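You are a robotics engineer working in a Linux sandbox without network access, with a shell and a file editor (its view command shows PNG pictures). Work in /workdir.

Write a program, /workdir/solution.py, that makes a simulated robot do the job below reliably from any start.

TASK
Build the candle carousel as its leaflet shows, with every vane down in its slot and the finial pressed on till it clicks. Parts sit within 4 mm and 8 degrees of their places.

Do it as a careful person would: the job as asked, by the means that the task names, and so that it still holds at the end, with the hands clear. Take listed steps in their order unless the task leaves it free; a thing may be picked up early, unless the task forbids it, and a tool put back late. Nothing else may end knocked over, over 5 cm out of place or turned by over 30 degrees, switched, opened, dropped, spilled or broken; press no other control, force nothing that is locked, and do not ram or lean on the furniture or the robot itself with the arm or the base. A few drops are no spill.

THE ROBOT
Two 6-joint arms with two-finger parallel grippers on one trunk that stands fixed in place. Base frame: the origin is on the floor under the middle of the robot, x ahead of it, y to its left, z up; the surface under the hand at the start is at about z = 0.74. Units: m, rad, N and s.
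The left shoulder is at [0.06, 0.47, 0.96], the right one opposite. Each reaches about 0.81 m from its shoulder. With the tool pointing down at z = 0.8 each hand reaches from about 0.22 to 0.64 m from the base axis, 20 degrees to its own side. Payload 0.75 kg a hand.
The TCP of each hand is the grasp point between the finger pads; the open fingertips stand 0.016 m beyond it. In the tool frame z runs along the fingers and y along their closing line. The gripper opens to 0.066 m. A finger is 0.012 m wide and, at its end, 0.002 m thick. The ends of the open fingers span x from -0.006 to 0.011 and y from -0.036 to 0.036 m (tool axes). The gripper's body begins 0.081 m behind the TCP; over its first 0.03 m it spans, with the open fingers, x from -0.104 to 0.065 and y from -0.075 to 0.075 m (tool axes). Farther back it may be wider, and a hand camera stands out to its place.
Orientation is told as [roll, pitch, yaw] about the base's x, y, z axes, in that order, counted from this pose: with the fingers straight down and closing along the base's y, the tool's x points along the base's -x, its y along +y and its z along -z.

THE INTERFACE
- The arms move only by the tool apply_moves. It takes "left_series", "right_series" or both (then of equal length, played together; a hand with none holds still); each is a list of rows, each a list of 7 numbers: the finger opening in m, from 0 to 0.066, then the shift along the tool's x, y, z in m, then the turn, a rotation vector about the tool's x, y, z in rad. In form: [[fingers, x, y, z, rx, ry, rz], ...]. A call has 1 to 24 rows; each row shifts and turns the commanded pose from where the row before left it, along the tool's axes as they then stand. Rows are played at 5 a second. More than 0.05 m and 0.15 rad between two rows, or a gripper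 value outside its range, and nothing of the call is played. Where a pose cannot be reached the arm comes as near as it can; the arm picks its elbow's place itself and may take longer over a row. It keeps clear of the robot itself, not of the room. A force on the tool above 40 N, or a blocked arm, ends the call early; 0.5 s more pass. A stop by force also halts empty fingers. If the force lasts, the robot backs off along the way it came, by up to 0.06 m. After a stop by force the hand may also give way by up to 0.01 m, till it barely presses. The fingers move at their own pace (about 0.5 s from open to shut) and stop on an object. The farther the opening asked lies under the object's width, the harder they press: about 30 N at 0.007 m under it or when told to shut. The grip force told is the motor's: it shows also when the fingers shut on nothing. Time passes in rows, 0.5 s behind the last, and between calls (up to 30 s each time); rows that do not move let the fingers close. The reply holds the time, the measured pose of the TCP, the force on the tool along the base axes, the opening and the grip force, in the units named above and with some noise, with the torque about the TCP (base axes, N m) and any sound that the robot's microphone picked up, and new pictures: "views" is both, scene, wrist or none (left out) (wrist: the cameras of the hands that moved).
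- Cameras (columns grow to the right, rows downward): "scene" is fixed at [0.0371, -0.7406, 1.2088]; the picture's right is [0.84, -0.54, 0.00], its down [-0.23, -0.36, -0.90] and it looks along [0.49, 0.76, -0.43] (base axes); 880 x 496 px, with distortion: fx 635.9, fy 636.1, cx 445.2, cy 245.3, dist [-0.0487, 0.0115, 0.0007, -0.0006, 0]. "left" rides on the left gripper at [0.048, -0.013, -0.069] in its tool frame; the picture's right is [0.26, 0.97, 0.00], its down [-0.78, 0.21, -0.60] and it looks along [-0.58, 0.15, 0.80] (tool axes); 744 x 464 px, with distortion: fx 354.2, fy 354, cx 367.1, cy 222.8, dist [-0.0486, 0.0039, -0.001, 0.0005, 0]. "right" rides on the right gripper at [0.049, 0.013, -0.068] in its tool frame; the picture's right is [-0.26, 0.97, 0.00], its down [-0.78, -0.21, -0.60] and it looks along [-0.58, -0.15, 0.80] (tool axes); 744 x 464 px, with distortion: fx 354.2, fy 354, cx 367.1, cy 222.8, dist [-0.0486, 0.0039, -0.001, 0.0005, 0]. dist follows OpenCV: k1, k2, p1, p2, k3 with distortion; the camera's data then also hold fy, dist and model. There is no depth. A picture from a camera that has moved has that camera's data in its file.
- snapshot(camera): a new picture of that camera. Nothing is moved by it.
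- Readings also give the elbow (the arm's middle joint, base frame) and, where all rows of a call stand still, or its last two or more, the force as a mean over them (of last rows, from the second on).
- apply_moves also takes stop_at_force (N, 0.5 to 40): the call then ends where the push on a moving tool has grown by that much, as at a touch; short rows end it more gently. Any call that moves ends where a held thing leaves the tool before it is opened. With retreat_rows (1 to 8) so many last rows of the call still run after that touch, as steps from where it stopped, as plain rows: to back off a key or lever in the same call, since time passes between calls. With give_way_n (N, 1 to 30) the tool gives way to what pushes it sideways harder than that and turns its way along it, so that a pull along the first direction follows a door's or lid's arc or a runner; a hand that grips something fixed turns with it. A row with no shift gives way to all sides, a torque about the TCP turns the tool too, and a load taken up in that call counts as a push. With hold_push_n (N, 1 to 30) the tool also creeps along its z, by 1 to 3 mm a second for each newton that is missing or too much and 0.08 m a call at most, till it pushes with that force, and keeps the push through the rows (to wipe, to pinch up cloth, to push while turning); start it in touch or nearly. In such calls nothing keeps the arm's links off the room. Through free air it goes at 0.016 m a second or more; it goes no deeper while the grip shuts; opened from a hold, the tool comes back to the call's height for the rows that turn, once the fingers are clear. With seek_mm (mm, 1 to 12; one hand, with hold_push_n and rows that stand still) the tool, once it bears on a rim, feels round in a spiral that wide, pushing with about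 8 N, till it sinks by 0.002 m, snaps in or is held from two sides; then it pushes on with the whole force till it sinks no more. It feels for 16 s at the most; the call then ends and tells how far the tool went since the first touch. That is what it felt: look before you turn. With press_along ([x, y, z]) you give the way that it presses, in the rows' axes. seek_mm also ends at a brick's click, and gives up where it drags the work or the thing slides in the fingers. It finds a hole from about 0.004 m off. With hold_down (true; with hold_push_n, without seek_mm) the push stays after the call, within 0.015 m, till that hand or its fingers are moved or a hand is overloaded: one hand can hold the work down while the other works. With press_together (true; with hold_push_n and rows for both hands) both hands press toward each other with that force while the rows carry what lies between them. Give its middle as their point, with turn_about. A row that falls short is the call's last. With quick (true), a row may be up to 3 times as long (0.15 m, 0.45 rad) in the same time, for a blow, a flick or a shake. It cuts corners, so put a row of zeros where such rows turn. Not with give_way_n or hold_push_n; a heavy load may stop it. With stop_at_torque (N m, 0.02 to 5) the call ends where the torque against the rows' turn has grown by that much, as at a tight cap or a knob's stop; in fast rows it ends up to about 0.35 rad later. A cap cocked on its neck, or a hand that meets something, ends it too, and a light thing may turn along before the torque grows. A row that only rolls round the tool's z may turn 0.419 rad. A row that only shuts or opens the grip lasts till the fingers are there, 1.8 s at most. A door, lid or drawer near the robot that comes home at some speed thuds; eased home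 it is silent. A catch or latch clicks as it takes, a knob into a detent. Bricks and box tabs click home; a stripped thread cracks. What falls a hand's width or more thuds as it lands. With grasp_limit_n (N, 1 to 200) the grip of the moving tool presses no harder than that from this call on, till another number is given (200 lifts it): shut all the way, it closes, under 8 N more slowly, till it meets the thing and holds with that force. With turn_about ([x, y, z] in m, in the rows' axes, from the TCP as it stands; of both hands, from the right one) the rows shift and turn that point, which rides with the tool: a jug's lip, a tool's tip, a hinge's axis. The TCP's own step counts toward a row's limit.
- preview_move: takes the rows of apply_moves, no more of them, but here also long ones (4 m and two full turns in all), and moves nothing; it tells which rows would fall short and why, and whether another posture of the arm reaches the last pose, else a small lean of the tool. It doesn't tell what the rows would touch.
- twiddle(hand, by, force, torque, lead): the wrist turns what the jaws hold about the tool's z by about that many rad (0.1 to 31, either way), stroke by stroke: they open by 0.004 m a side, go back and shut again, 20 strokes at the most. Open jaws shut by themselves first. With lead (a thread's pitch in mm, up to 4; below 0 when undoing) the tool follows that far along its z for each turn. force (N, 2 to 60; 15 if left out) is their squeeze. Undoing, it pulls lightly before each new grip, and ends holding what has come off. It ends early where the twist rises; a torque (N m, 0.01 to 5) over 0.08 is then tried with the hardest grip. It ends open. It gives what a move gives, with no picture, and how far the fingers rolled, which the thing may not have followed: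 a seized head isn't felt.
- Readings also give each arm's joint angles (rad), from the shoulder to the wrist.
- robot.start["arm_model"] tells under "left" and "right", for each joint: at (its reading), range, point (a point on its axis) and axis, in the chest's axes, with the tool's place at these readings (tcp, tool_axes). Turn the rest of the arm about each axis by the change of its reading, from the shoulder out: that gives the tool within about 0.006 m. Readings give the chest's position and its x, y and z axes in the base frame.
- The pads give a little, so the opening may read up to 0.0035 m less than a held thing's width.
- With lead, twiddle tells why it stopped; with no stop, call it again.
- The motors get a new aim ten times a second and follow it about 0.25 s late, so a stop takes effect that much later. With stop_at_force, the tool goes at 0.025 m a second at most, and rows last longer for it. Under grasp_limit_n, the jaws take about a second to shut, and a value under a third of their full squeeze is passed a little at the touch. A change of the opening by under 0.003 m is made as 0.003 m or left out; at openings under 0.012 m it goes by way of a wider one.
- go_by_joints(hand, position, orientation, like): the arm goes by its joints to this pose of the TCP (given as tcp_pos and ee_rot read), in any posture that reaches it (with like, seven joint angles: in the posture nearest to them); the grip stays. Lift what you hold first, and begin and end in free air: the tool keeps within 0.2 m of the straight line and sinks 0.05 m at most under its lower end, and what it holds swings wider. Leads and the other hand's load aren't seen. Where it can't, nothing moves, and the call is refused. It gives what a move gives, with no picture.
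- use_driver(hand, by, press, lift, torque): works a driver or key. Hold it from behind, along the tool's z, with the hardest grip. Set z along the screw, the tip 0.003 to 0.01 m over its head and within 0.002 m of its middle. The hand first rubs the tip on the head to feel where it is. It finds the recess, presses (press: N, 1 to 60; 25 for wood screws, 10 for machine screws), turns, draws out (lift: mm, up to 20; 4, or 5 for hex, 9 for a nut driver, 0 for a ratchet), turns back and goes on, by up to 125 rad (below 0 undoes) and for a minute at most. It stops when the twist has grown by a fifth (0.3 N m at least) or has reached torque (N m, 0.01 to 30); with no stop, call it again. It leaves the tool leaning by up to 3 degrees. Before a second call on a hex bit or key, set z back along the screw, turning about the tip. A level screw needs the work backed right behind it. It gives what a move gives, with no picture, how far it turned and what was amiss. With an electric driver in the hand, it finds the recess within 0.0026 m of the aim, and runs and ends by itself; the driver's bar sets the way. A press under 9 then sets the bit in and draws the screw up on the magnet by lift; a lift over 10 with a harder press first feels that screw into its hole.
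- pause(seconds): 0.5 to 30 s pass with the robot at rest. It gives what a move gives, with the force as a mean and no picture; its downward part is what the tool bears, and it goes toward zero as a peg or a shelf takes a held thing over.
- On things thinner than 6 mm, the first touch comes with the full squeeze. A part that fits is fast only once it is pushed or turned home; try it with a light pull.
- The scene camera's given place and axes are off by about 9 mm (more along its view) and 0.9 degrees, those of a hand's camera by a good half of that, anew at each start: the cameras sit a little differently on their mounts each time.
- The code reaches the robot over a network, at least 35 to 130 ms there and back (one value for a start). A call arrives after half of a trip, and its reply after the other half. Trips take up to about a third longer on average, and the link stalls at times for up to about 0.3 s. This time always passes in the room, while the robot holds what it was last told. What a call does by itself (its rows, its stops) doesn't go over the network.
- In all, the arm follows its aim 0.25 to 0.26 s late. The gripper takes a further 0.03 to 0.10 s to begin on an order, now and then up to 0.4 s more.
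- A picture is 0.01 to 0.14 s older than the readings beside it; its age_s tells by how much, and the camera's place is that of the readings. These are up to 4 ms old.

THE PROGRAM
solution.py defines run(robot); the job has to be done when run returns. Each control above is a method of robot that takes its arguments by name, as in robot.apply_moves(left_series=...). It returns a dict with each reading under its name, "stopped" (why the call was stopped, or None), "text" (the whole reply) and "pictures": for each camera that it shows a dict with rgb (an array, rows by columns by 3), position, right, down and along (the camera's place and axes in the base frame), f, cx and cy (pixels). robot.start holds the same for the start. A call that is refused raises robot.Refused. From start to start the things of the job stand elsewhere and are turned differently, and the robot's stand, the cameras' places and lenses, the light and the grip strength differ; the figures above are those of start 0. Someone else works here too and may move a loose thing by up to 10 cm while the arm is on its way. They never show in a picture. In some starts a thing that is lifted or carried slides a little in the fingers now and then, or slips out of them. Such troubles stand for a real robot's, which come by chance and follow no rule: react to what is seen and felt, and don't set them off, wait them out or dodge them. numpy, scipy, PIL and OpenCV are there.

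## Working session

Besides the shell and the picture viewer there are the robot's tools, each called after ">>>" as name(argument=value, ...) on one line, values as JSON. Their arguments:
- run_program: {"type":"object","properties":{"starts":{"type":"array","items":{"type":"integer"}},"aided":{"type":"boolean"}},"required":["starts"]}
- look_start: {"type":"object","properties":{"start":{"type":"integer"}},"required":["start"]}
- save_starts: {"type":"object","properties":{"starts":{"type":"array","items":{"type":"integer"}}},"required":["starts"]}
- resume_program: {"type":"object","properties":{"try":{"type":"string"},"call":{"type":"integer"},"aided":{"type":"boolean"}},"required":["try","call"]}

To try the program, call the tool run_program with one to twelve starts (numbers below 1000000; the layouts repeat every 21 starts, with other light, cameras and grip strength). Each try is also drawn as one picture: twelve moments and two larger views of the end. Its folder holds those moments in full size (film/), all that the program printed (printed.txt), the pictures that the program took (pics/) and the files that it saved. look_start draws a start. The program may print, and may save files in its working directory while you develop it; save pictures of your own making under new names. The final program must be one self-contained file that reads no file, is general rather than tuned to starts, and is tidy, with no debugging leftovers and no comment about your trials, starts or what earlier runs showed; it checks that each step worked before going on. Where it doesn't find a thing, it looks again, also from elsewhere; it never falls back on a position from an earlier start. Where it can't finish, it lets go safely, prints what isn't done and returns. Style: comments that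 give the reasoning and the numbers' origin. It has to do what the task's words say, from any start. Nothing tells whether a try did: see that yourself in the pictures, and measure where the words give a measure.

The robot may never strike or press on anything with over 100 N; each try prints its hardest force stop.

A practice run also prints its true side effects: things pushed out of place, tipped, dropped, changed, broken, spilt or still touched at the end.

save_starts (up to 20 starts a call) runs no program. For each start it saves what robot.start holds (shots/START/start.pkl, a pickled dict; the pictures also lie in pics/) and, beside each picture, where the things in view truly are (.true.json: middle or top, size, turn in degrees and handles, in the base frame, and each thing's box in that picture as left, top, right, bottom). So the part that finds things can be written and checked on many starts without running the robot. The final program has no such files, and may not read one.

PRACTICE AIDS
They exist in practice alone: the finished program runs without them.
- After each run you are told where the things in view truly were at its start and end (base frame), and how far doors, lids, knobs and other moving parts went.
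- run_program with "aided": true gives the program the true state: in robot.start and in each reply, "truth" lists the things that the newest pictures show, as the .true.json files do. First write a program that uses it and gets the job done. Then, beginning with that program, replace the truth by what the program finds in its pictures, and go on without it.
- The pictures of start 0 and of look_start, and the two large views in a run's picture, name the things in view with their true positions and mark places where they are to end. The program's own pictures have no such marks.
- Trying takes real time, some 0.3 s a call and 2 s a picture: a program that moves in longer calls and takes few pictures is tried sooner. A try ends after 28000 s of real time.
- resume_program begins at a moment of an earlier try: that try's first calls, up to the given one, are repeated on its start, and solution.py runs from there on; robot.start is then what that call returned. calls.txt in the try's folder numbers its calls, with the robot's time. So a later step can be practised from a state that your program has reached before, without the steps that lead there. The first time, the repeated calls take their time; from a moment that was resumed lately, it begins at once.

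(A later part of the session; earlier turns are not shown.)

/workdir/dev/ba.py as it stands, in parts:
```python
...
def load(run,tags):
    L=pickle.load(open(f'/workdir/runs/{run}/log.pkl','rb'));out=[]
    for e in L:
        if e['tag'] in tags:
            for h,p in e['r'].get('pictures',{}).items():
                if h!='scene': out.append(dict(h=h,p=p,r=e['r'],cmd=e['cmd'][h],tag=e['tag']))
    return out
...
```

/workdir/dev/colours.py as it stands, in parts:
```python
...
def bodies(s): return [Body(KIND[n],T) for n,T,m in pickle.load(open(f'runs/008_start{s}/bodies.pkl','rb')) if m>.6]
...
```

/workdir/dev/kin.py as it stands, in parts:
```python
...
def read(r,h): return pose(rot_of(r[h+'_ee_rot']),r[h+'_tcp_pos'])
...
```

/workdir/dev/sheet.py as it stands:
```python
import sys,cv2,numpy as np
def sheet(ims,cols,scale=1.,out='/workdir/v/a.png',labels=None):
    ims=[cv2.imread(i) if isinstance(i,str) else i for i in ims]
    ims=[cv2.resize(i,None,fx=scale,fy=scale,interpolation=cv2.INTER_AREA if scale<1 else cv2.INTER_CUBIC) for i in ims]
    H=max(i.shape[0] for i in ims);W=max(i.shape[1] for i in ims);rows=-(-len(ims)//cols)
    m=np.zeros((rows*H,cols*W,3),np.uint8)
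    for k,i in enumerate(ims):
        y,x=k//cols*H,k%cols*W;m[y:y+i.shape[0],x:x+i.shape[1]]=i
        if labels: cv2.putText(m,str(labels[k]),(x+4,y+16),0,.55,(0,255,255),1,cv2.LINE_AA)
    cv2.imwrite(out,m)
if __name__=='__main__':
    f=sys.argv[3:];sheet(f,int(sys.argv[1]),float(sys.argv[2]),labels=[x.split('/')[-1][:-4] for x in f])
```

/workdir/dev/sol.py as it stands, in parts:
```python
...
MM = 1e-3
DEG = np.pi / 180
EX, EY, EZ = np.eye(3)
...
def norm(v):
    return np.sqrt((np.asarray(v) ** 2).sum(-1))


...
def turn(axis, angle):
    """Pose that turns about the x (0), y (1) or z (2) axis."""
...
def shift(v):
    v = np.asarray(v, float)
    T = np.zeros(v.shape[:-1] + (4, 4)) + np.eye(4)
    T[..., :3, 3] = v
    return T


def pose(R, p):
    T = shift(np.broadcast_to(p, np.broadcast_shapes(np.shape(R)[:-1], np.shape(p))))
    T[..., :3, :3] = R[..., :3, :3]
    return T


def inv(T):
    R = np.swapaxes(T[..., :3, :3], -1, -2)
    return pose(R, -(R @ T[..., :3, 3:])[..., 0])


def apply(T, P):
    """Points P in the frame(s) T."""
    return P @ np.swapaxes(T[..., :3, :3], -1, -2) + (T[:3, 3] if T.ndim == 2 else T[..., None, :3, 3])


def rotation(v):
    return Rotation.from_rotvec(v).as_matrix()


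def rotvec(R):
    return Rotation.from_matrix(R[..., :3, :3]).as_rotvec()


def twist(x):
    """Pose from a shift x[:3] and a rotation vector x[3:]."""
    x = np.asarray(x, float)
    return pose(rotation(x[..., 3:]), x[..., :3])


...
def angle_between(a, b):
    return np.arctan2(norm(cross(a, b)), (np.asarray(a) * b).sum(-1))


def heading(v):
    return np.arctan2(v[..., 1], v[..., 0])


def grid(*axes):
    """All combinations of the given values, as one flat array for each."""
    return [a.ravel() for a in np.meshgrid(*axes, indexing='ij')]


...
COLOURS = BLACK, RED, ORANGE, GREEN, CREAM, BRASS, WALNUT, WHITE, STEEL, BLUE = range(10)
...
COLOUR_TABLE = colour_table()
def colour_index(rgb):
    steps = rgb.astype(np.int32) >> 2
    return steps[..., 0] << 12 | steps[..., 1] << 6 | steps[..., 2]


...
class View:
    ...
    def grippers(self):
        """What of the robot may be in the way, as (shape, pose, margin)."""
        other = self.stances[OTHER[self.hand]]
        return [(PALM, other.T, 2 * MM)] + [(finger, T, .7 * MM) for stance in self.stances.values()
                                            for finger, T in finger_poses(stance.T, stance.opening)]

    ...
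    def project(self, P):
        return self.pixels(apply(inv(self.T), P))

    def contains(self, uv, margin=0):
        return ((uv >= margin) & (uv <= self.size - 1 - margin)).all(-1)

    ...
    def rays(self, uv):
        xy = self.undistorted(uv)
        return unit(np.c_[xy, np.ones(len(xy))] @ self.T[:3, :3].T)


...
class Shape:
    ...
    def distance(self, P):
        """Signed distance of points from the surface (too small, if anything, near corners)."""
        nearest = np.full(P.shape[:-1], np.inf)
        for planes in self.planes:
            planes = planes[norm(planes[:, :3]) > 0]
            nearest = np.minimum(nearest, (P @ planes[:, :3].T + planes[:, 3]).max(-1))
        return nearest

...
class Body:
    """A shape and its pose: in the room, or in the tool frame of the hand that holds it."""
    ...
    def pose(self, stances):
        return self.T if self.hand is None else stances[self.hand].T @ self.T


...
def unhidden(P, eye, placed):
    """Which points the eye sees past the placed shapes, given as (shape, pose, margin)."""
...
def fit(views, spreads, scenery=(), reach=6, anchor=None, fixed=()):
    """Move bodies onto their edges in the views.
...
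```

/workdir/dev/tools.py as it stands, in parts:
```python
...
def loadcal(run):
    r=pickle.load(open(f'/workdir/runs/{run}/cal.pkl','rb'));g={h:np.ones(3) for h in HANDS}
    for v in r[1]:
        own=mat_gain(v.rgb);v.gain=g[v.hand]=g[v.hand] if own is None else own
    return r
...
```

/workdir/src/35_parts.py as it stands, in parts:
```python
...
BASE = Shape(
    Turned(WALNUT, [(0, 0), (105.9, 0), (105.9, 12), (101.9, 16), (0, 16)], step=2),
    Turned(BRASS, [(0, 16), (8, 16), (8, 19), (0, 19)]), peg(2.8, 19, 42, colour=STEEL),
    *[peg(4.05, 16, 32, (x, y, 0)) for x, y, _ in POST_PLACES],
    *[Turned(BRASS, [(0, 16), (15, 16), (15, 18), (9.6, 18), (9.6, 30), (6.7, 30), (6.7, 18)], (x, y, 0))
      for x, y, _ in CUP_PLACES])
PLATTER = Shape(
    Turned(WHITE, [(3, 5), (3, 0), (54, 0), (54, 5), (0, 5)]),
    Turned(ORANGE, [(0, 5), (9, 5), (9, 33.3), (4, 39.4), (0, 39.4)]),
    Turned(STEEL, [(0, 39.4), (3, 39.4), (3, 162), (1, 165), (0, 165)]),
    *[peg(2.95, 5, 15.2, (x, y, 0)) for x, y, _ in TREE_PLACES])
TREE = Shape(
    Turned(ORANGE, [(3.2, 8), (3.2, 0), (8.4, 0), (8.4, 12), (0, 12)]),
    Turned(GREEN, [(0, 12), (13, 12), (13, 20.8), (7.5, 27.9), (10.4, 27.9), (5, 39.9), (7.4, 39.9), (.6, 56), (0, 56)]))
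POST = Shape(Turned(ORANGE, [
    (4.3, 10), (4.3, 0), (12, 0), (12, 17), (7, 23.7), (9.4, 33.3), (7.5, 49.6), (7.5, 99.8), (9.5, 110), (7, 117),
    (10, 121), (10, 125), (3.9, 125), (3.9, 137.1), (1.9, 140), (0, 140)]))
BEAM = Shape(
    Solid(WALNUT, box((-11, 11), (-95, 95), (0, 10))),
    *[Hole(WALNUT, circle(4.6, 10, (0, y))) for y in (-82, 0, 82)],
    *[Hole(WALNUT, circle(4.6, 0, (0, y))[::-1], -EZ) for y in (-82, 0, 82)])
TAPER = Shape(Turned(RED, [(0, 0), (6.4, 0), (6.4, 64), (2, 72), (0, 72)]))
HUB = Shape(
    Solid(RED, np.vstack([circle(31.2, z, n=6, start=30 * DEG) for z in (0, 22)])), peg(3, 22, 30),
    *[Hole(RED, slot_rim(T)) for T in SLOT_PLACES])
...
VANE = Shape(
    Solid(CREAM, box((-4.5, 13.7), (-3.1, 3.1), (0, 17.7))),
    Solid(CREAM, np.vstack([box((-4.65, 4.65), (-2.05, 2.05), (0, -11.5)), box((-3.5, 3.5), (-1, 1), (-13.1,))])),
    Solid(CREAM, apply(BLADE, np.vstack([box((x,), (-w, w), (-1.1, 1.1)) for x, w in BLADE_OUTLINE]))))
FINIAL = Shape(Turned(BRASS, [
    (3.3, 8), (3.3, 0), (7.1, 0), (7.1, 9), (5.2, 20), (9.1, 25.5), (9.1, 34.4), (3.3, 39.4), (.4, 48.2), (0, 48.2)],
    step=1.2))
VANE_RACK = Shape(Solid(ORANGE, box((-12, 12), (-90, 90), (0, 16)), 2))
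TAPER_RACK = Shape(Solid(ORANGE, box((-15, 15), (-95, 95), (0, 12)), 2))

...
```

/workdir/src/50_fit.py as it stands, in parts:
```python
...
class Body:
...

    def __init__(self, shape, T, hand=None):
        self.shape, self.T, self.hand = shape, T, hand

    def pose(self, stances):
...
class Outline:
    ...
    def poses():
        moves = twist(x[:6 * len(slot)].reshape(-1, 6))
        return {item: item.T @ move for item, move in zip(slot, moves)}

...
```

```bash
cd /workdir && sed -i 's/(-95, 95), (0, 12)), 2))/(-95, 95), (0, 14)), 2))/' src/35_parts.py && cat > src/55_find.py <<'E'
# ---------------------------------------------------------------------------------------------
# Finding things: colours of several views meet in a volume, shapes are searched for in it, and
# the edges in the pictures decide
# ---------------------------------------------------------------------------------------------

TABLE = .74
DICE = np.random.default_rng(0)


def spread_out(P, count):
    """Indices of points that cover the given ones evenly."""
    chosen, gap = [], norm(P - P.mean(0))
    for _ in range(min(count, len(P))):
        chosen.append(gap.argmax())
        gap = np.minimum(gap if len(chosen) > 1 else np.inf, norm(P - P[chosen[-1]]))
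    return chosen


class Kind:
    """A sort of thing. It is the same after 1 / `fold` of a turn about its z axis (0: after any
    turn); `likes` are the turns about its middle that colours alone may not tell apart."""

    def __init__(self, name, shape, fold, likes=()):
        self.name, self.shape, self.fold = name, shape, fold
        self.likes = [np.eye(4)] + [shift(shape.middle) @ like @ shift(-shape.middle) for like in likes]
        # Probes: each colour counts alike, and is wanted inside the shape but not 5 mm outside.
        rows, colours = [], set(shape.skin[:, 6]) - {WHITE}
        for colour in colours:
            skin = shape.skin[shape.skin[:, 6] == colour]
            for depth, worth, count in ((-1 * MM, 1, 48), (6 * MM, -.5, 32)):
                P = skin[:, :3] + depth * skin[:, 3:6]
                P = P[shape.distance(P) > depth - 1 * MM]
                P = P[spread_out(P, count // len(colours) + 4)]
                rows.append(np.c_[P, np.full((len(P), 2), (colour, worth / len(P) / len(colours)))])
        rows = np.vstack(rows)
        self.probes, self.colours, self.worths = rows[:, :3], rows[:, 3].astype(int), rows[:, 4]


class Volume:
    """How well each cell of a box in the room agrees with each colour in the views."""

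    STEP = 3 * MM

    def __init__(self, views, low, high):
        self.low, self.size = np.array(low), np.ceil((np.array(high) - low) / self.STEP).astype(int)
        self.agree = np.zeros((BLUE, *self.size), np.uint8)
        charts = [self.chart(view) for view in views]
        for layer in range(1, self.size[0] - 1, 8):
            cells = np.stack(grid(np.arange(layer, min(layer + 8, self.size[0] - 1)),
                                  *[np.arange(1, n - 1) for n in self.size[1:]]), -1)
            votes = np.zeros((len(cells), len(COLOURS)), np.int16)
            for view, chart in zip(views, charts):
                uv = view.project(self.low + self.STEP * cells)
                i = np.nonzero(view.contains(uv))[0]
                votes[i] += chart[(uv[i, 1] / 2 + .25).astype(int), (uv[i, 0] / 2 + .25).astype(int)]
                # Where mat or table show through in most views, there is nothing.
                alive = votes @ np.where(np.isin(COLOURS, (BLUE, WHITE)), 1, -1) < 1.8 * 255
                cells, votes = cells[alive], votes[alive]
            # Another thing's colour tells less against a cell than mat or table: it may only hide it.
            against = votes @ np.where(np.isin(COLOURS, (BLUE, WHITE)), 1, .4) + .7 * 255
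            self.agree[(slice(None), *cells.T)] = (255 * votes / (.6 * votes + against[:, None])).T[:BLUE]

    @staticmethod
    def chart(view):
        """The chance of each colour at half the picture's size; none where a gripper is."""
        chart = COLOUR_TABLE[colour_index(view.smooth)]
        chart = cv2.resize(chart, None, fx=.5, fy=.5, interpolation=cv2.INTER_AREA)
        rows, columns = (np.arange(n // 8) * 8 + 3.5 for n in view.size[::-1])
        eye = view.T[:3, 3]
        free = unhidden(eye + .6 * view.rays(np.stack(grid(rows, columns)[::-1], -1)), eye, view.grippers())
        free = ndimage.binary_erosion(free.reshape(len(rows), -1), border_value=1)
        return chart * cv2.resize(free.astype(np.uint8), chart.shape[1::-1], interpolation=cv2.INTER_NEAREST)[..., None]

    def cells(self, P):
        index = np.clip(((P - self.low) / self.STEP + .5).astype(int), 0, self.size - 1)
        return tuple(np.moveaxis(index, -1, 0))

    def explain(self, body):
        """Clear the cells that a found thing accounts for, and those that it screens from above."""
        P = apply(body.T, body.shape.corners)
        low, high = self.cells(P.min(0) - 12 * MM), self.cells(P.max(0) + 6 * MM)
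        cells = np.stack(grid(*[np.arange(a, b + 1) for a, b in zip(low, high)]), -1)
        P, back = self.low + self.STEP * cells, inv(body.T)
        cells = cells[np.minimum(*[body.shape.distance(apply(back, P + h * EZ)) for h in (0, 5 * MM)]) < 4 * MM]
        for colour in np.unique(body.shape.skin[:, 6]).astype(int):
            self.agree[(colour, *cells.T)] //= 4

    def propose(self, kind, count, upright=False):
        """Poses in which the kind's probes meet their colours, best first and one for each place."""
        probes = kind.probes - kind.shape.middle

        def score(R, p):
            P = probes @ R.transpose(0, 2, 1) + p[:, None]
            return self.agree[(kind.colours, *self.cells(P))] @ kind.worths / 255

        # Seeds put some probe on a cell of its colour; crowded places get no more than others.
        seeds = []
        for colour in np.unique(kind.colours):
            hot = self.low + self.STEP * np.argwhere(self.agree[colour] > 110)
            if len(hot):
                _, place, crowd = np.unique((hot[:, :2] // .04) @ [1, 1000], return_inverse=True, return_counts=True)
                chance = 1 / (crowd[place] + 150)
                own = np.nonzero((kind.colours == colour) & (kind.worths > 0))[0]
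                n = 20000 // len(set(kind.colours))
                seeds.append(np.c_[DICE.choice(hot, n, p=chance / chance.sum()), probes[DICE.choice(own, n)]])
        if not seeds:
            return []
        seeds = np.vstack(seeds)
        R = Rotation.random(len(seeds), DICE).as_matrix()
        level = upright | (DICE.random(len(seeds)) < .3)
        R[level] = turn(2, DICE.uniform(-np.pi, np.pi, level.sum()))[:, :3, :3]
        p = seeds[:, :3] - (R @ seeds[:, 3:, None])[..., 0]
        value = score(R, p)
        for each, most, steps, stride in ((14, 900, 14, 5 * MM), (4, 250, 25, 3 * MM), (2, 80, 40, 1.5 * MM)):
            order = np.argsort(-value)
            place = (p[order, :2] // max(.025, kind.shape.radius / 2)) @ [1, 1000]
            by_place = np.argsort(place, kind='stable')
            rank = np.empty(len(order), int)
            rank[by_place] = np.arange(len(order)) - np.searchsorted(place[by_place], place[by_place])
            keep = order[rank < each][:most]
            R, p, value = R[keep], p[keep], value[keep]
            for _ in range(steps):
                move = DICE.normal(size=(len(p), 6)) * (DICE.random((len(p), 6)) < .5) * stride
                inertia = np.sqrt((probes ** 2).sum(1).mean() - (probes ** 2).mean(0)) + 3 * MM
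                new = R @ rotation(move[:, 3:] / inertia * ([0, 0, 1] if upright else 1)), p + move[:, :3]
                gained = score(*new)
                better = gained >= value
                R[better], p[better], value[better] = new[0][better], new[1][better], gained[better]
        found = []
        for k in np.argsort(-value):
            if value[k] > .15 and all(norm(p[k] - p[j]) > 15 * MM for j in found):
                found.append(k)
        self.values = value[found]
        return [pose(R[k], p[k]) @ shift(-kind.shape.middle) for k in found[:count]]


def best_views(views, point, count):
    """The nearest views that show a point past the grippers."""
    def shows(view):
        return (view.contains(view.project(point), 15)
                and unhidden(point[None], view.T[:3, 3], view.grippers())[0])

    return list(itertools.islice(filter(shows, sorted(views, key=lambda v: norm(v.T[:3, 3] - point))), count))


def spread_of(shape, distance):
    """The spread of a pose whose points may all be off by about that distance."""
    P = shape.corners - shape.middle
    levers = np.sqrt((P ** 2).sum(1).mean() - (P ** 2).mean(0))
    return np.r_[distance, distance, distance, np.minimum(distance / levers, .3)]
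E
cat > src/56_kinds.py <<'E'
OVER = [turn(0, np.pi)]
KINDS = {kind.name: kind for kind in (
    Kind('base', BASE, 2), Kind('taper rack', TAPER_RACK, 2), Kind('vane rack', VANE_RACK, 2),
    Kind('platter', PLATTER, 3, turn(2, np.arange(1, 5) * 24 * DEG)), Kind('post', POST, 0, OVER),
    Kind('hub', HUB, 6, [turn(2, 20 * DEG), turn(2, 40 * DEG)] + OVER), Kind('beam', BEAM, 2),
    Kind('taper', TAPER, 0, OVER), Kind('tree', TREE, 0, OVER), Kind('finial', FINIAL, 0, OVER),
    Kind('vane', VANE, 1))}
E
cat > /tmp/a.py <<'E'
from tools import *
import time
N={'carousel platter':'platter','wooden tree':'tree','turned post':'post','cross beam':'beam','small taper':'taper','rotor hub':'hub','rotor vane':'vane','base':'base'}
for s in map(int,sys.argv[1:]):
    cal,V,tr=loadcal(f'008_start{s}');B=pickle.load(open(f'runs/008_start{s}/bodies.pkl','rb'))
    t=time.time();vol=Volume(V,(.15,-.55,.731),(.85,.6,.92));print('vol',round(time.time()-t,1))
    for name,k in KINDS.items():
        t=time.time();P=vol.propose(k,9,upright=name in('base','taper rack','vane rack'));o=''
        for T,v in zip(P,vol.values):
            d=[(norm(apply(T,k.shape.middle)-apply(b[1],k.shape.middle))*1e3,norm(rotvec(T@inv(b[1]))) if k.fold==1 else angle_between(T[:3,2],b[1][:3,2])) for b in B if N[b[0]]==name]
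            d=min(d+[(99,0)]);o+=' %.2f'%v+('(%.0f,%.0f)'%(d[0],d[1]/DEG) if d[0]<20 else '')
        print('%-10s %.1f'%(name,time.time()-t),o)
        if name in('base','taper rack','vane rack'):
            for T in P[:1+(name=='vane rack')]: vol.explain(Body(k.shape,T))
E
./py /tmp/a.py 3 7
```

```text
vol 8.8
base       0.6  0.55(19,0) 0.46 0.45 0.43 0.43 0.43 0.42 0.42 0.42
taper rack 0.3  0.70 0.66 0.66 0.66 0.65 0.65 0.64 0.64 0.63
vane rack  0.3  0.73 0.68 0.67 0.66 0.64 0.63 0.63 0.62 0.61
platter    0.5  0.59 0.56 0.56 0.56 0.55 0.54 0.53 0.53 0.52
post       0.3  0.67 0.64 0.64 0.64 0.63 0.62 0.62 0.62 0.62
hub        0.2  0.67 0.67 0.66 0.66 0.65 0.65 0.65 0.64 0.63
beam       0.2  0.64 0.63 0.61 0.61 0.60 0.60 0.60 0.60 0.60
taper      0.2  0.91 0.89 0.85 0.83 0.82 0.79 0.79 0.78 0.77
tree       0.3  0.75 0.70 0.68 0.64 0.64 0.64 0.64 0.63 0.63
finial     0.2  0.76 0.76 0.75 0.75 0.74 0.74 0.74 0.74 0.74
vane       0.2  0.68 0.67 0.67 0.67 0.67 0.66 0.66 0.66 0.66
vol 9.0
base       0.6  0.46 0.44 0.44 0.42 0.42 0.40 0.39 0.39 0.39
taper rack 0.3  0.68 0.67 0.66 0.65 0.65 0.65 0.64 0.63 0.62
vane rack  0.3  0.70 0.69 0.68 0.67 0.65 0.63 0.62 0.61 0.61
platter    0.4  0.60 0.55 0.54 0.53 0.53 0.53 0.53 0.53 0.52
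post       0.2  0.70 0.69 0.68 0.67 0.66 0.66 0.65 0.64 0.64
hub        0.2  0.71 0.70 0.69 0.68 0.68 0.68 0.67 0.67 0.67
beam       0.2  0.68 0.66 0.65 0.65 0.64 0.63 0.61 0.60 0.59
taper      0.2  0.92 0.91 0.88 0.84 0.84 0.78 0.78 0.75 0.75
tree       0.3  0.70(5,26) 0.69 0.69 0.63 0.60 0.55 0.55 0.54(18,151) 0.54
finial     0.3  0.83 0.79 0.78 0.76 0.76 0.76 0.75 0.75 0.74
vane       0.2  0.74 0.74 0.69 0.69 0.68 0.68 0.68 0.68 0.67
```

```bash
cd /workdir && cat >> dev/tools.py <<'E'
PAL=np.array([(60,60,60),(0,0,255),(0,140,255),(0,200,0),(160,255,220),(0,220,255),(40,60,160),(255,255,255),(128,128,128),(255,100,0)])
def topmap(vol,s=2):
    A=vol.agree.max(3).astype(float);A[[BLACK,WHITE,STEEL]]*=.5;im=PAL[A.argmax(0)]*A.max(0)[...,None]/255
    return cv2.resize(im[::-1,::-1].astype(np.uint8),None,fx=s,fy=s,interpolation=cv2.INTER_NEAREST)
E
cat > /tmp/b.py <<'E'
from tools import *
ims=[]
for s in (3,7):
    cal,V,tr=loadcal(f'008_start{s}');ims.append(topmap(Volume(V,(.15,-.55,.731),(.85,.6,.92))))
sheet(ims,2)
E
./py /tmp/b.py
```

```text
(no output)
```

View /workdir/v/a.png

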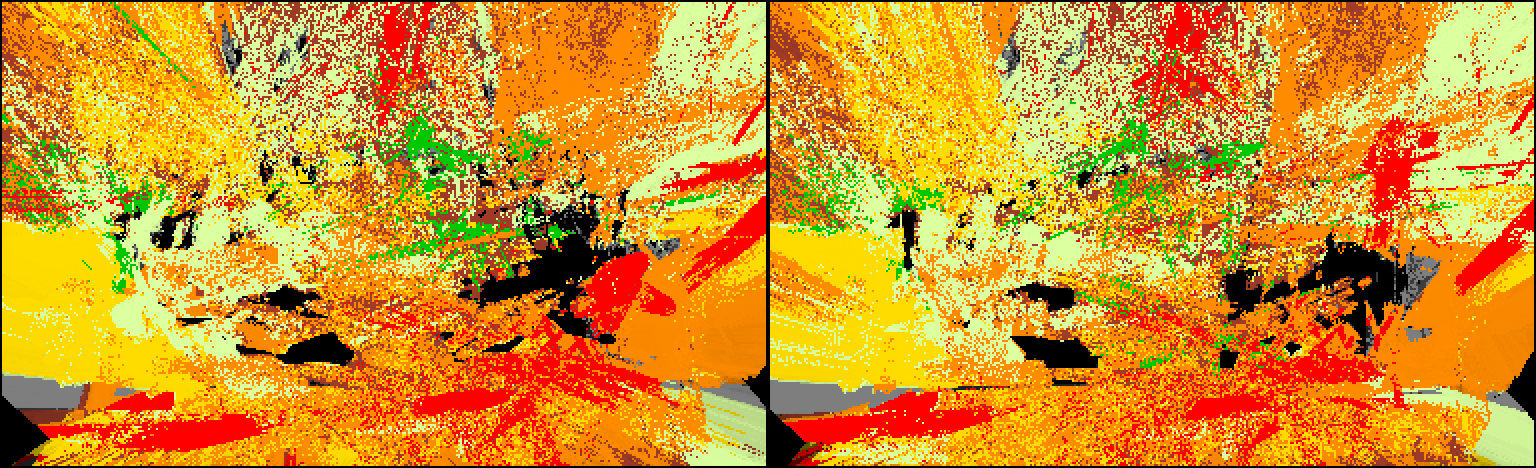

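```bash
cd /workdir && python - <<'E'
s=open('/workdir/src/55_find.py').read()
s=s.replace('''            against = votes @ np.where(np.isin(COLOURS, (BLUE, WHITE)), 1, .4) + .7 * 255
            self.agree[(slice(None), *cells.T)] = (255 * votes / (.6 * votes + against[:, None])).T[:BLUE]
''','''            against = (votes @ np.where(np.isin(COLOURS, (BLUE, WHITE)), 2, 1))[:, None] - votes + 1.5 * 255
            self.agree[(slice(None), *cells.T)] = (255. * votes / (votes + against)).T[:BLUE]
''')
open('/workdir/src/55_find.py','w').write(s)
E
sed -i 's/,\.92))))/,.79))))/' /tmp/b.py; ./py /tmp/b.py
```

```text
(no output)
```

View /workdir/v/a.png

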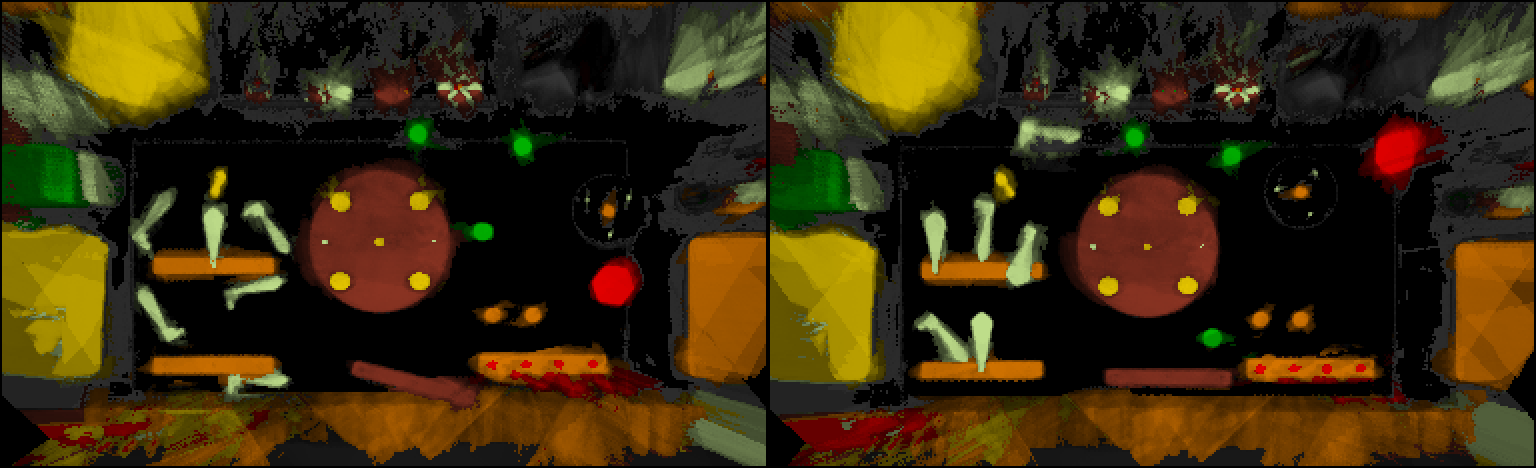

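```bash
cd /workdir && python - <<'E'
s=open('/workdir/src/55_find.py').read()
s=s.replace('''            return self.agree[(kind.colours, *self.cells(P))] @ kind.worths / 255
''','''            # Things rest on the table, or on something low.
            afloat = np.maximum(P[:, kind.worths > 0, 2].min(1) - TABLE - .03, 0)
            return self.agree[(kind.colours, *self.cells(P))] @ kind.worths / 255 - 15 * afloat
''')
s=s.replace("hot = self.low + self.STEP * np.argwhere(self.agree[colour] > 110)","hot = self.low + self.STEP * np.argwhere(self.agree[colour, :, :, :24] > 90)")
s+='''

def refine(views, kind, T, scenery, off=4 * MM, likes=True):
    """The pose near T, or near one of its look-alikes, that the edges bear out best."""
    near = best_views(views, apply(T, kind.shape.middle), 6)
    bodies = [Body(kind.shape, T @ like) for like in kind.likes[:None if likes else 1]]
    for body in bodies:
        body.match, body.kind = 0, kind
        for _ in range(2 * (len(near) > 1)):
            fit(near, {body: spread_of(kind.shape, off)}, scenery, reach=8)
            if body.match < .3:
                break
    return max(bodies, key=lambda body: body.match)


def overlap(a, b):
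    """The share of a's surface that lies in b, or within 1.5 mm of it."""
    return (b.shape.distance(apply(inv(b.T) @ a.T, a.shape.skin[::3, :3])) < 1.5 * MM).mean()


def find(volume, views, kind, count, known):
    """Up to `count` things of a kind that are not among the known ones."""
    found = []
    for _ in range(3):
        tried = [refine(views, kind, T, known + found) for T in volume.propose(kind, count - len(found) + 2, kind.fixed)]
        volume.debug = getattr(volume, 'debug', '') + ' |' + ''.join(' %.2f/%.2f' % (v, b.match) for v, b in zip(volume.values, tried))
        for body in sorted(tried, key=lambda body: -body.match):
            if body.match > .62 and len(found) < count and all(overlap(body, other) < .35 for other in known + found):
                found.append(body)
                volume.explain(body)
        if len(found) == count:
            break
    return found
'''
s=s.replace("def __init__(self, name, shape, fold, likes=()):\n        self.name, self.shape, self.fold = name, shape, fold","def __init__(self, name, shape, count, fold, likes=(), fixed=False):\n        self.name, self.shape, self.count, self.fold, self.fixed = name, shape, count, fold, fixed")
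open('/workdir/src/55_find.py','w').write(s)
E
cat > src/56_kinds.py <<'E'
OVER = [turn(0, np.pi)]
KINDS = {kind.name: kind for kind in (
    Kind('base', BASE, 1, 2, [turn(2, np.pi / 2)], True), Kind('taper rack', TAPER_RACK, 1, 2, fixed=True),
    Kind('vane rack', VANE_RACK, 2, 2, fixed=True),
    Kind('platter', PLATTER, 1, 3, turn(2, np.arange(1, 5) * 24 * DEG)), Kind('post', POST, 2, 0, OVER),
    Kind('hub', HUB, 1, 6, [turn(2, 30 * DEG)] + OVER), Kind('beam', BEAM, 1, 2, [turn(1, np.pi / 2)]),
    Kind('taper', TAPER, 4, 0, OVER), Kind('tree', TREE, 3, 0, OVER), Kind('finial', FINIAL, 1, 0, OVER),
    Kind('vane', VANE, 6, 1))}
E
cat > dev/findall.py <<'E'
from tools import *
import time
N={'carousel platter':'platter','wooden tree':'tree','turned post':'post','cross beam':'beam','small taper':'taper','rotor hub':'hub','rotor vane':'vane','base':'base'}
verbose='v' in sys.argv
for s in map(int,[a for a in sys.argv[1:] if a!='v']):
    cal,V,tr=loadcal(f'008_start{s}');B=pickle.load(open(f'runs/008_start{s}/bodies.pkl','rb'))
    t0=t=time.time();vol=Volume(V,(.18,-.52,.731),(.82,.52,.9));known=[];line='%d vol %.0f'%(s,time.time()-t)
    for name,k in KINDS.items():
        t=time.time();vol.debug='';F=find(vol,V,k,k.count,known);known+=F
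        miss=[b for b in B if N[b[0]]==name and min([99]+[norm(apply(f.T,k.shape.middle)-apply(b[1],k.shape.middle))*1e3 for f in F])>4]
        line+=' %.2f'%min([f.match for f in F]+[1])
        if verbose or miss or len(F)<k.count: print('  ',s,'%-10s %.1f'%(name,time.time()-t),len(F),'miss',len(miss),vol.debug)
    print(line,'t',round(time.time()-t0),flush=True)
    pickle.dump([(b.kind.name,b.T,b.match) for b in known],open(f'runs/008_start{s}/found.pkl','wb'))
E
(./py dev/findall.py 3 v > /tmp/o1 & sleep 1; ./py dev/findall.py 7 v; wait; cat /tmp/o1)
```

```text
   7 base       1.8 1 miss 0  | 0.40/0.91 0.22/0.08 0.18/0.16
   7 taper rack 1.0 0 miss 0  | 0.46/0.09 0.45/0.51 0.44/0.03 | 0.46/0.08 0.45/0.38 0.44/0.04 | 0.45/0.50 0.44/0.10 0.44/0.09
   7 vane rack  0.7 2 miss 0  | 0.48/0.76 0.46/0.49 0.45/0.07 0.45/0.11 | 0.46/0.84 0.46/0.45 0.44/0.06
   7 platter    1.9 1 miss 0  | 0.46/0.88 0.30/0.11 0.30/0.08
   7 post       1.0 2 miss 0  | 0.58/0.83 0.57/0.87 0.50/0.38 0.48/0.34
   7 hub        2.1 1 miss 1  | 0.43/0.10 0.43/0.07 0.43/0.10 | 0.43/0.12 0.43/0.08 0.43/0.07 | 0.43/0.97 0.43/0.10 0.43/0.13
   7 beam       0.7 1 miss 0  | 0.57/0.88 0.46/0.15 0.45/0.66
   7 taper      1.1 4 miss 3  | 0.65/0.99 0.64/0.99 0.60/0.98 0.59/0.99 0.43/0.59 0.43/0.13
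   7 tree       1.0 3 miss 0  | 0.42/0.68 0.38/0.78 0.38/0.76 0.32/0.15 0.32/0.15
   7 finial     1.7 1 miss 0  | 0.56/0.44 0.55/0.41 0.54/0.42 | 0.57/0.28 0.56/0.40 0.56/0.25 | 0.55/0.80 0.54/0.30 0.54/0.37
   7 vane       2.0 6 miss 1  | 0.52/0.92 0.51/0.25 0.51/0.89 0.50/0.37 0.44/0.94 0.41/0.24 0.41/0.36 0.41/0.55 | 0.50/0.24 0.49/0.93 0.42/0.97 0.40/0.43 0.39/0.29 | 0.47/0.82 0.37/0.86 0.37/0.38
7 vol 6 0.91 1.00 0.76 0.88 0.83 0.97 0.88 0.98 0.68 0.80 0.82 t 21
   3 base       1.9 1 miss 0  | 0.40/0.90 0.20/0.17 0.19/0.07
   3 taper rack 1.0 0 miss 0  | 0.45/0.07 0.45/0.28 0.45/0.46 | 0.46/0.45 0.45/0.08 0.45/0.23 | 0.47/0.52 0.46/0.07 0.44/0.16
   3 vane rack  0.5 2 miss 0  | 0.47/0.90 0.47/0.94 0.46/0.06 0.46/0.95
   3 platter    2.1 1 miss 0  | 0.38/0.92 0.28/0.09 0.27/0.12
   3 post       1.2 2 miss 0  | 0.57/0.79 0.55/0.86 0.48/0.39 0.46/0.33
   3 hub        0.8 1 miss 1  | 0.48/0.98 0.42/0.11 0.42/0.16
   3 beam       0.8 1 miss 0  | 0.51/0.85 0.48/0.10 0.47/0.75
   3 taper      1.1 4 miss 2  | 0.65/0.81 0.61/0.84 0.56/0.76 0.56/0.78 0.49/0.40 0.47/0.50
   3 tree       0.9 3 miss 0  | 0.41/0.77 0.41/0.68 0.37/0.75 0.32/0.20 0.31/0.11
   3 finial     0.6 1 miss 0  | 0.54/0.29 0.53/0.76 0.53/0.08
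   3 vane       2.4 6 miss 1  | 0.53/0.87 0.52/0.37 0.48/0.35 0.47/0.67 0.46/0.95 0.44/0.62 0.44/0.30 0.42/0.77 | 0.46/0.91 0.44/0.61 0.44/0.59 0.38/0.73 0.35/0.55 | 0.44/0.64 0.40/0.88 0.35/0.44 0.34/0.64
3 vol 6 0.90 1.00 0.90 0.92 0.79 0.98 0.85 0.76 0.68 0.76 0.64 t 20
```

```bash
cd /workdir && python - <<'E'
s=open('/workdir/src/55_find.py').read()
i=s.index('    def propose(');j=s.index('def best_views')
s=s[:i]+'''    def score(self, kind, T):
        P = apply(T, kind.probes)
        # Things rest on the table, or on something low.
        afloat = np.maximum(P[:, kind.worths > 0, 2].min(1) - TABLE - .03, 0)
        return self.agree[(kind.colours, *self.cells(P))] @ kind.worths / 255 - 15 * afloat

    def climb(self, kind, T, steps, stride):
        """Improve each of the poses by random steps; gives them with their scores, best first."""
        T, value, middle = T.copy(), self.score(kind, T), shift(kind.shape.middle)
        scale = spread_of(kind.shape, stride) * ([1, 1, 1, 0, 0, 1] if kind.fixed else 1)
        for _ in range(steps):
            move = DICE.normal(size=(len(T), 6)) * (DICE.random((len(T), 6)) < .5) * scale
            new = T @ middle @ twist(move) @ inv(middle)
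            gained = self.score(kind, new)
            T[gained >= value], value = new[gained >= value], np.maximum(gained, value)
        return T[np.argsort(-value)], np.sort(value)[::-1]

    def seeds(self, kind):
        """Random poses that put a probe on a cell of its colour; large patches get few of them."""
        pairs = [np.zeros((0, 6))]
        for colour in np.unique(kind.colours):
            hot = self.low + self.STEP * np.argwhere(self.agree[colour, :, :, :24] > 90)
            if len(hot):
                _, place, crowd = np.unique((hot[:, :2] // .04) @ [1, 1000], return_inverse=True, return_counts=True)
                chance, n = 1 / (crowd[place] + 150), 16000 // len(set(kind.colours))
                probes = kind.probes[(kind.colours == colour) & (kind.worths > 0)]
                pairs.append(np.c_[DICE.choice(hot, n, p=chance / chance.sum()), DICE.choice(probes, n)])
        pairs = np.vstack(pairs)
        R = turn(2, DICE.uniform(-np.pi, np.pi, len(pairs)))
        if len(pairs) and not kind.fixed:
            R[::3, :3, :3], R[1::3, :3, :3] = (Rotation.random(len(R[k::3]), DICE).as_matrix() for k in (0, 1))
        return shift(pairs[:, :3]) @ R @ shift(-pairs[:, 3:])

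    def propose(self, kind, count, avoid):
        """For so many places, the poses in which the kind's probes meet their colours best."""
        T = self.seeds(kind)
        if not len(T):
            return []
        for steps, stride, each, most in ((0, 0, 14, 900), (14, 5 * MM, 5, 300), (25, 3 * MM, 2, 90), (40, 1.5 * MM, 1, 60)):
            T, value = self.climb(kind, T, steps, stride)
            middles = apply(T, kind.shape.middle[None])[:, 0]
            place = (middles[:, :2] // max(.025, kind.shape.radius / 2)) @ [1, 1000]
            order = np.argsort(place, kind='stable')
            keep = np.sort(order[np.arange(len(T)) - np.searchsorted(place[order], place[order]) < each])[:most]
            T, value, middles = T[keep], value[keep], middles[keep]
        places, taken = [], list(avoid)
        for best, middle in zip(T[value > .12], middles):
            if len(places) < count and all(norm(middle - other) > 15 * MM for other in taken):
                taken.append(middle)
                likes = [self.climb(kind, np.array([best @ like] * 6), 25, 1.5 * MM) for like in kind.likes]
                likes.sort(key=lambda like: -like[1][0])
                places.append([poses[0] for poses, values in likes[:4] if values[0] > .7 * likes[0][1][0]])
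                self.values.append(likes[0][1][0])
        return places


'''+s[j:]
i=s.index('def refine(')
s=s[:i]+'''def refine(views, kind, poses, scenery, off=4 * MM):
    """The body, started from each of the poses in turn, that the edges bear out best."""
    near = best_views(views, apply(poses[0], kind.shape.middle), 6)
    bodies = [Body(kind.shape, T, kind=kind) for T in poses]
    for body in bodies * (len(near) > 1):
        for _ in range(3):
            before = body.match
            fit(near, {body: spread_of(kind.shape, off)}, scenery, reach=8)
            if body.match < max(.3, before + .04):
                break
    return max(bodies, key=lambda body: body.match)


def overlap(a, b):
    """The share of a's surface that lies in b, or within 1.5 mm of it."""
    return (b.shape.distance(apply(inv(b.T) @ a.T, a.shape.skin[::3, :3])) < 1.5 * MM).mean()


def find(volume, views, kind, count, known):
    """Up to `count` things of a kind that are not among the known ones, the clearest first."""
    found, tried = [], []
    for needed in (.8, .7, .66, .58):
        if len(found) < count:
            hopeless = [body.middle for body in tried if body.match < .3]
            volume.values = []
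            new = [refine(views, kind, poses, known + found) for poses in volume.propose(kind, count - len(found) + 1, hopeless)]
            tried += new
            volume.debug += ' |' + ''.join(' %.2f/%.2f' % (v, b.match) for v, b in zip(volume.values, new))
        for body in sorted(tried, key=lambda body: -body.match):
            if body.match > needed and len(found) < count and all(overlap(body, b) < .35 for b in known + found):
                found.append(body)
                volume.explain(body)
    return found
'''
s=s.replace('''.T[:BLUE]

''','''.T[:BLUE]
        # No part of the kit but the base makes a patch that is 8 cm wide.
        for colour in (RED, ORANGE, GREEN, CREAM, BRASS):
            patch = ndimage.grey_dilation(ndimage.grey_opening(self.agree[colour].max(2), 27), 7)
            self.agree[colour] -= np.minimum(self.agree[colour], patch[..., None])

''',1)
s=s.replace("(6 * MM, -.5, 32)","(6 * MM, -.7, 32)")
s=s.replace('''    turn); `likes` are the turns about its middle that colours alone may not tell apart."""''','''    turn); `likes` are the moves that colours alone may not tell apart."""''')
s=s.replace("self.likes = [np.eye(4)] + [shift(shape.middle) @ like @ shift(-shape.middle) for like in likes]","self.likes = [np.eye(4), *likes]")
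open('/workdir/src/55_find.py','w').write(s)
s=open('/workdir/src/50_fit.py').read()
s=s.replace('''    def __init__(self, shape, T, hand=None):
        self.shape, self.T, self.hand = shape, T, hand
''','''    def __init__(self, shape, T, hand=None, kind=None):
        self.shape, self.T, self.hand, self.kind, self.match = shape, T, hand, kind, 0.

    @property
    def middle(self):
        return apply(self.T, self.shape.middle)
''')
open('/workdir/src/50_fit.py','w').write(s)
E
cat > src/56_kinds.py <<'E'
def turned(height, axis, *degrees, x=0.):
    """Turns about an axis through a point at that height (mm) in a part."""
    centre = shift([x * MM, 0, height * MM])
    return list(centre @ turn(axis, np.array(degrees) * DEG) @ inv(centre))


KINDS = {kind.name: kind for kind in (
    Kind('base', BASE, 1, 2, turned(0, 2, 90), fixed=True),
    Kind('post', POST, 2, 0, turned(70, 0, 180)),
    Kind('taper', TAPER, 4, 0, turned(36, 0, 180)),
    Kind('taper rack', TAPER_RACK, 1, 2, fixed=True),
    Kind('vane rack', VANE_RACK, 2, 2, fixed=True),
    Kind('platter', PLATTER, 1, 3, turned(0, 2, 30, 60, 90)),
    Kind('hub', HUB, 1, 6, turned(11, 2, 30) + turned(11, 0, 180)),
    Kind('beam', BEAM, 1, 2, turned(5, 1, 90)),
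    Kind('tree', TREE, 3, 0, turned(28, 0, 180)),
    Kind('finial', FINIAL, 1, 0, turned(22, 0, 180)),
    Kind('vane', VANE, 6, 1, turned(11.9, 0, -56, 60, 124, 180) + turned(5, 2, 180, x=41) + turned(11.9, 1, 180, x=41)))}
E
(./py dev/findall.py 3 v > /tmp/o1 & sleep 1; ./py dev/findall.py 7 v; wait; cat /tmp/o1)
```

```text
   7 base       1.4 1 miss 0  | 0.37/0.91 0.16/0.06
   7 post       0.9 2 miss 0  | 0.56/0.83 0.55/0.87 0.44/0.34
   7 taper      1.6 4 miss 0  | 0.61/0.83 0.60/0.82 0.56/0.80 0.54/0.81 0.46/0.44 | 0.55/0.81 0.46/0.33
   7 taper rack 0.8 1 miss 0  | 0.36/0.32 0.32/0.32 | 0.36/0.31 0.32/0.82
   7 vane rack  0.5 2 miss 0  | 0.42/0.84 0.38/0.80 0.33/0.62
   7 platter    1.1 1 miss 0  | 0.46/0.87 0.26/0.11
   7 hub        1.6 0 miss 1  | 0.43/0.09 0.43/0.10 | 0.43/0.06 0.43/0.14 | 0.43/0.09 0.43/0.12 | 0.41/0.13 0.42/0.08
   7 beam       0.6 1 miss 0  | 0.55/0.89 0.39/0.09
   7 tree       1.1 3 miss 0  | 0.42/0.71 0.40/0.79 0.38/0.76 0.28/0.09 | 0.42/0.69 0.37/0.76 0.39/0.78 0.28/0.10
   7 finial     0.9 1 miss 0  | 0.53/0.79 0.32/0.34 | 0.54/0.77 0.33/0.32
   7 vane       4.0 6 miss 1  | 0.50/0.93 0.47/0.95 0.44/0.98 0.44/0.94 0.39/0.94 0.37/0.45 0.37/0.94 | 0.42/0.83 0.38/0.88
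7 vol 6 0.91 0.83 0.81 0.82 0.80 0.87 1.00 0.89 0.71 0.79 0.83 t 21
   3 base       1.3 1 miss 0  | 0.36/0.90 0.17/0.16
   3 post       1.5 2 miss 0  | 0.55/0.79 0.51/0.85 0.46/0.40 | 0.56/0.78 0.45/0.35
   3 taper      0.8 4 miss 0  | 0.57/0.81 0.55/0.84 0.48/0.80 0.48/0.83 0.49/0.26
   3 taper rack 1.5 1 miss 0  | 0.39/0.34 0.33/0.49 | 0.41/0.32 0.34/0.45 | 0.39/0.33 0.34/0.48 | 0.39/0.63 0.35/0.47
   3 vane rack  1.0 2 miss 0  | 0.37/0.94 0.36/0.96 0.33/1.00 | 0.35/0.99 0.29/0.91
   3 platter    0.9 1 miss 0  | 0.43/0.92 0.24/0.91
   3 hub        0.9 1 miss 0  | 0.43/0.11 0.42/0.12 | 0.45/0.96 0.42/0.09
   3 beam       0.6 1 miss 0  | 0.48/0.85 0.43/0.73
   3 tree       1.7 3 miss 0  | 0.39/0.77 0.39/0.67 0.37/0.75 0.30/0.14 | 0.40/0.77 0.40/0.69 0.37/0.74 0.28/0.13 | 0.39/0.69 0.28/0.07
   3 finial     0.8 1 miss 0  | 0.53/0.76 0.33/0.19 | 0.55/0.75 0.28/0.19
   3 vane       5.0 6 miss 0  | 0.47/0.94 0.48/0.87 0.44/0.63 0.43/0.87 0.45/0.92 0.42/0.62 0.41/0.61 | 0.48/0.95 0.40/0.61 0.35/0.86 0.34/0.87
3 vol 6 0.90 0.79 0.80 0.63 0.91 0.92 0.96 0.85 0.69 0.76 0.86 t 22
```

```bash
cd /workdir && python - <<'E'
s=open('/workdir/src/55_find.py').read()
old=s[s.index("        # Probes: each"):s.index("        rows = np.vstack(rows)")]
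s=s.replace(old,'''        # Probes want a colour just inside the shape, and not 6 mm outside. White is the table's too.
        colours, areas = np.unique(shape.skin[shape.skin[:, 6] != WHITE, 6], return_counts=True)
        rows = []
        for colour, share in zip(colours, areas ** .5 / (areas ** .5).sum()):
            skin = shape.skin[shape.skin[:, 6] == colour]
            for depth, worth, count in ((-1 * MM, 1, 48), (6 * MM, -.7, 32)):
                P = skin[:, :3] + depth * skin[:, 3:6]
                P = P[shape.distance(P) > depth - 1 * MM]
                P = P[spread_out(P, int(count * share) + 4)]
                rows.append(np.c_[P, np.full((len(P), 2), (colour, worth * share / len(P)))])
''')
s=s.replace('''            fit(near, {body: spread_of(kind.shape, off)}, scenery, reach=8)''','''            fit(near, {body: kind.spread(off)}, scenery, reach=8)''')
s=s.replace("scale = spread_of(kind.shape, stride) * ([1, 1, 1, 0, 0, 1] if kind.fixed else 1)","scale = kind.spread(stride)")
i=s.index('def spread_of');j=s.index('def refine');s=s[:i]+s[j:]
s=s.replace('''rows[:, 3].astype(int), rows[:, 4]
''','''rows[:, 3].astype(int), rows[:, 4]

    def spread(self, distance):
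        """The spread of a pose whose points may all be off by about that distance."""
        squares = ((self.shape.corners - self.shape.middle) ** 2).mean(0)
        turns = np.minimum(distance / np.sqrt(squares.sum() - squares), .3)
        return np.r_[distance, distance, distance, turns * ((.02, .02, 1) if self.fixed else 1)]
''')
open('/workdir/src/55_find.py','w').write(s)
s=open('/workdir/dev/findall.py').read()
s=s.replace("F=find(vol,V,k,k.count,known);known+=F","""F=find(vol,V,k,k.count,known) if name!='taper rack' else None
        if F is None:
            p=np.array([b.T[:3,3] for b in known if b.kind.name=='taper']);d=np.linalg.svd(p-p.mean(0))[2][0]
            F=[refine(V,k,[shift([*p.mean(0)[:2],known[0].T[2,3]])@turn(2,heading(d)+np.pi/2)],known,2*MM)];vol.explain(F[0])
        known+=F""")
open('/workdir/dev/findall.py','w').write(s)
E
(./py dev/findall.py 0 1 2 3 4 5 > /tmp/o1 & sleep 1; ./py dev/findall.py 6 7 8 9 10 11; wait; cat /tmp/o1)
```

```text
   6 vane rack  2.0 1 miss 0  | 0.37/0.74 0.32/0.65 0.29/0.57 | 0.37/0.75 0.31/0.66 0.31/0.57 | 0.29/0.07 0.25/0.86 | 0.29/0.57 0.28/0.44
   6 hub        0.7 1 miss 1  | 0.58/1.00 0.26/0.18
6 vol 6 0.93 0.84 0.82 0.84 0.75 0.90 1.00 0.86 0.72 0.72 0.77 t 22
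   7 hub        0.7 1 miss 1  | 0.50/0.97 0.33/0.30
   7 vane       4.6 6 miss 1  | 0.46/0.95 0.52/0.92 0.42/0.94 0.42/0.76 0.43/0.84 0.40/0.94 0.41/0.33 | 0.43/0.40 0.37/1.00 | 0.43/0.53 0.43/0.98
7 vol 6 0.91 0.84 0.80 0.82 0.80 0.88 0.97 0.87 0.69 0.79 0.84 t 21
   8 taper      1.6 4 miss 1  | 0.62/0.86 0.60/0.81 0.57/0.80 0.58/0.79 0.47/0.24 | 0.61/0.80 0.57/0.80 0.42/0.30
   8 hub        0.8 1 miss 1  | 0.48/0.99 0.42/0.29
8 vol 6 0.90 0.80 0.80 0.84 0.77 0.93 0.99 0.87 0.70 0.81 0.78 t 22
   9 hub        0.7 1 miss 1  | 0.52/0.97 0.41/0.27
   9 vane       6.8 4 miss 1  | 0.46/0.33 0.46/0.92 0.49/0.95 0.43/0.93 0.44/0.46 0.42/0.66 0.38/0.66 | 0.43/0.90 0.38/0.91 0.33/0.91 0.31/0.24 | 0.38/0.21 0.39/0.95 0.32/0.85 | 0.44/1.00 0.32/0.00 0.34/0.87
9 vol 6 0.90 0.81 0.80 0.83 0.74 0.92 0.97 0.91 0.70 0.84 0.91 t 23
   10 vane rack  1.7 1 miss 0  | 0.44/0.92 0.39/0.74 0.36/0.72 | 0.35/0.04 0.30/0.05 | 0.37/0.00 0.35/0.08 | 0.37/0.40 0.32/0.20
   10 hub        0.7 1 miss 1  | 0.51/0.94 0.42/0.29
10 vol 6 0.94 0.87 0.80 0.88 0.92 0.93 0.94 0.85 0.60 0.83 0.88 t 23
   11 taper      2.4 3 miss 1  | 0.55/0.84 0.49/0.84 0.47/0.24 0.44/0.44 0.44/0.37 | 0.43/0.40 0.44/0.48 0.43/0.89 | 0.44/0.42 0.44/0.40 | 0.45/0.39 0.43/0.32
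11 vol 7 0.92 0.89 0.84 0.85 0.85 0.95 0.97 0.91 0.67 0.78 0.87 t 25
   0 taper      1.0 4 miss 1  | 0.65/0.87 0.65/0.83 0.63/0.83 0.61/0.82 0.43/0.42
   0 hub        0.7 1 miss 1  | 0.49/0.99 0.30/0.36
0 vol 6 0.90 0.86 0.82 0.87 0.81 0.92 0.99 0.97 0.76 0.74 0.89 t 19
   1 post       2.5 1 miss 1  | 0.54/0.87 0.47/0.37 0.41/0.30 | 0.49/0.37 0.42/0.29 | 0.48/0.38 0.45/0.36 | 0.48/0.36 0.48/0.35
   1 vane rack  1.9 1 miss 0  | 0.46/0.92 0.42/0.73 0.36/0.75 | 0.39/0.00 0.33/0.05 | 0.39/0.56 0.36/0.09 | 0.39/0.71 0.36/0.65
   1 hub        0.7 1 miss 1  | 0.55/0.99 0.40/0.29
   1 vane       5.8 5 miss 0  | 0.55/0.94 0.43/0.69 0.40/0.39 0.39/0.29 0.40/0.96 0.40/0.73 0.39/0.51 | 0.44/0.92 0.41/0.68 0.40/0.71 0.36/0.19 0.35/1.00 | 0.40/1.00 0.31/0.83 0.31/0.81 | 0.40/0.26 0.41/0.67
1 vol 6 0.92 0.87 0.80 0.87 0.92 0.91 0.99 0.87 0.69 0.87 0.73 t 25
   2 hub        0.8 1 miss 1  | 0.56/1.00 0.44/0.35
2 vol 6 0.90 0.81 0.80 0.87 0.68 0.90 1.00 0.91 0.76 0.78 0.84 t 21
   3 taper      1.5 4 miss 1  | 0.58/0.80 0.56/0.83 0.49/0.79 0.49/0.81 0.48/0.28 | 0.58/0.80 0.49/0.78 0.49/0.23
   3 hub        0.8 1 miss 1  | 0.54/0.98 0.46/0.98
3 vol 6 0.90 0.79 0.79 0.84 0.93 0.92 0.98 0.85 0.70 0.78 0.86 t 22
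   4 taper      1.6 4 miss 1  | 0.62/0.82 0.58/0.76 0.57/0.79 0.54/0.83 0.48/0.27 | 0.58/0.78 0.56/0.79 0.48/0.26
   4 hub        0.7 1 miss 1  | 0.54/0.98 0.39/0.29
4 vol 6 0.90 0.75 0.78 0.83 0.77 0.91 0.98 0.80 0.67 0.91 0.90 t 20
   5 vane rack  1.6 1 miss 0  | 0.43/0.85 0.31/0.60 0.30/0.55 | 0.33/0.70 0.30/0.04 | 0.34/0.62 0.27/0.20 | 0.34/0.54 0.26/0.35
   5 hub        0.7 1 miss 1  | 0.56/0.97 0.46/0.30
   5 vane       6.2 5 miss 0  | 0.57/0.96 0.48/0.95 0.47/0.91 0.43/0.92 0.36/0.52 0.36/0.45 0.38/0.36 | 0.39/0.44 0.37/0.96 0.34/0.91 | 0.35/0.98 0.34/0.84 | 0.38/0.98 0.34/0.90
5 vol 6 0.94 0.89 0.80 0.90 0.85 0.93 0.97 0.83 0.69 0.86 0.91 t 23
```

```bash
cd /workdir && cat > dev/showfound.py <<'E'
from tools import *
ims=[]
for s in map(int,sys.argv[1:]):
    cal,V,tr=loadcal(f'008_start{s}');vol=Volume(V,(.18,-.52,.731),(.82,.52,.9));vol.agree=vol.agree[...,:22];im=np.ascontiguousarray(topmap(vol))
    for n,T,m in pickle.load(open(f'runs/008_start{s}/found.pkl','rb')):
        P=(apply(T,KINDS[n].shape.corners)-vol.low)/vol.STEP;uv=((vol.size[1::-1]-.5-P[:,1::-1])*2).astype(np.int32)
        cv2.polylines(im,[cv2.convexHull(uv)],True,(255,0,255),1)
    ims.append(im)
sheet(ims,2,labels=sys.argv[1:])
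E
./py dev/showfound.py 1 5 9 11
```

```text
(no output)
```

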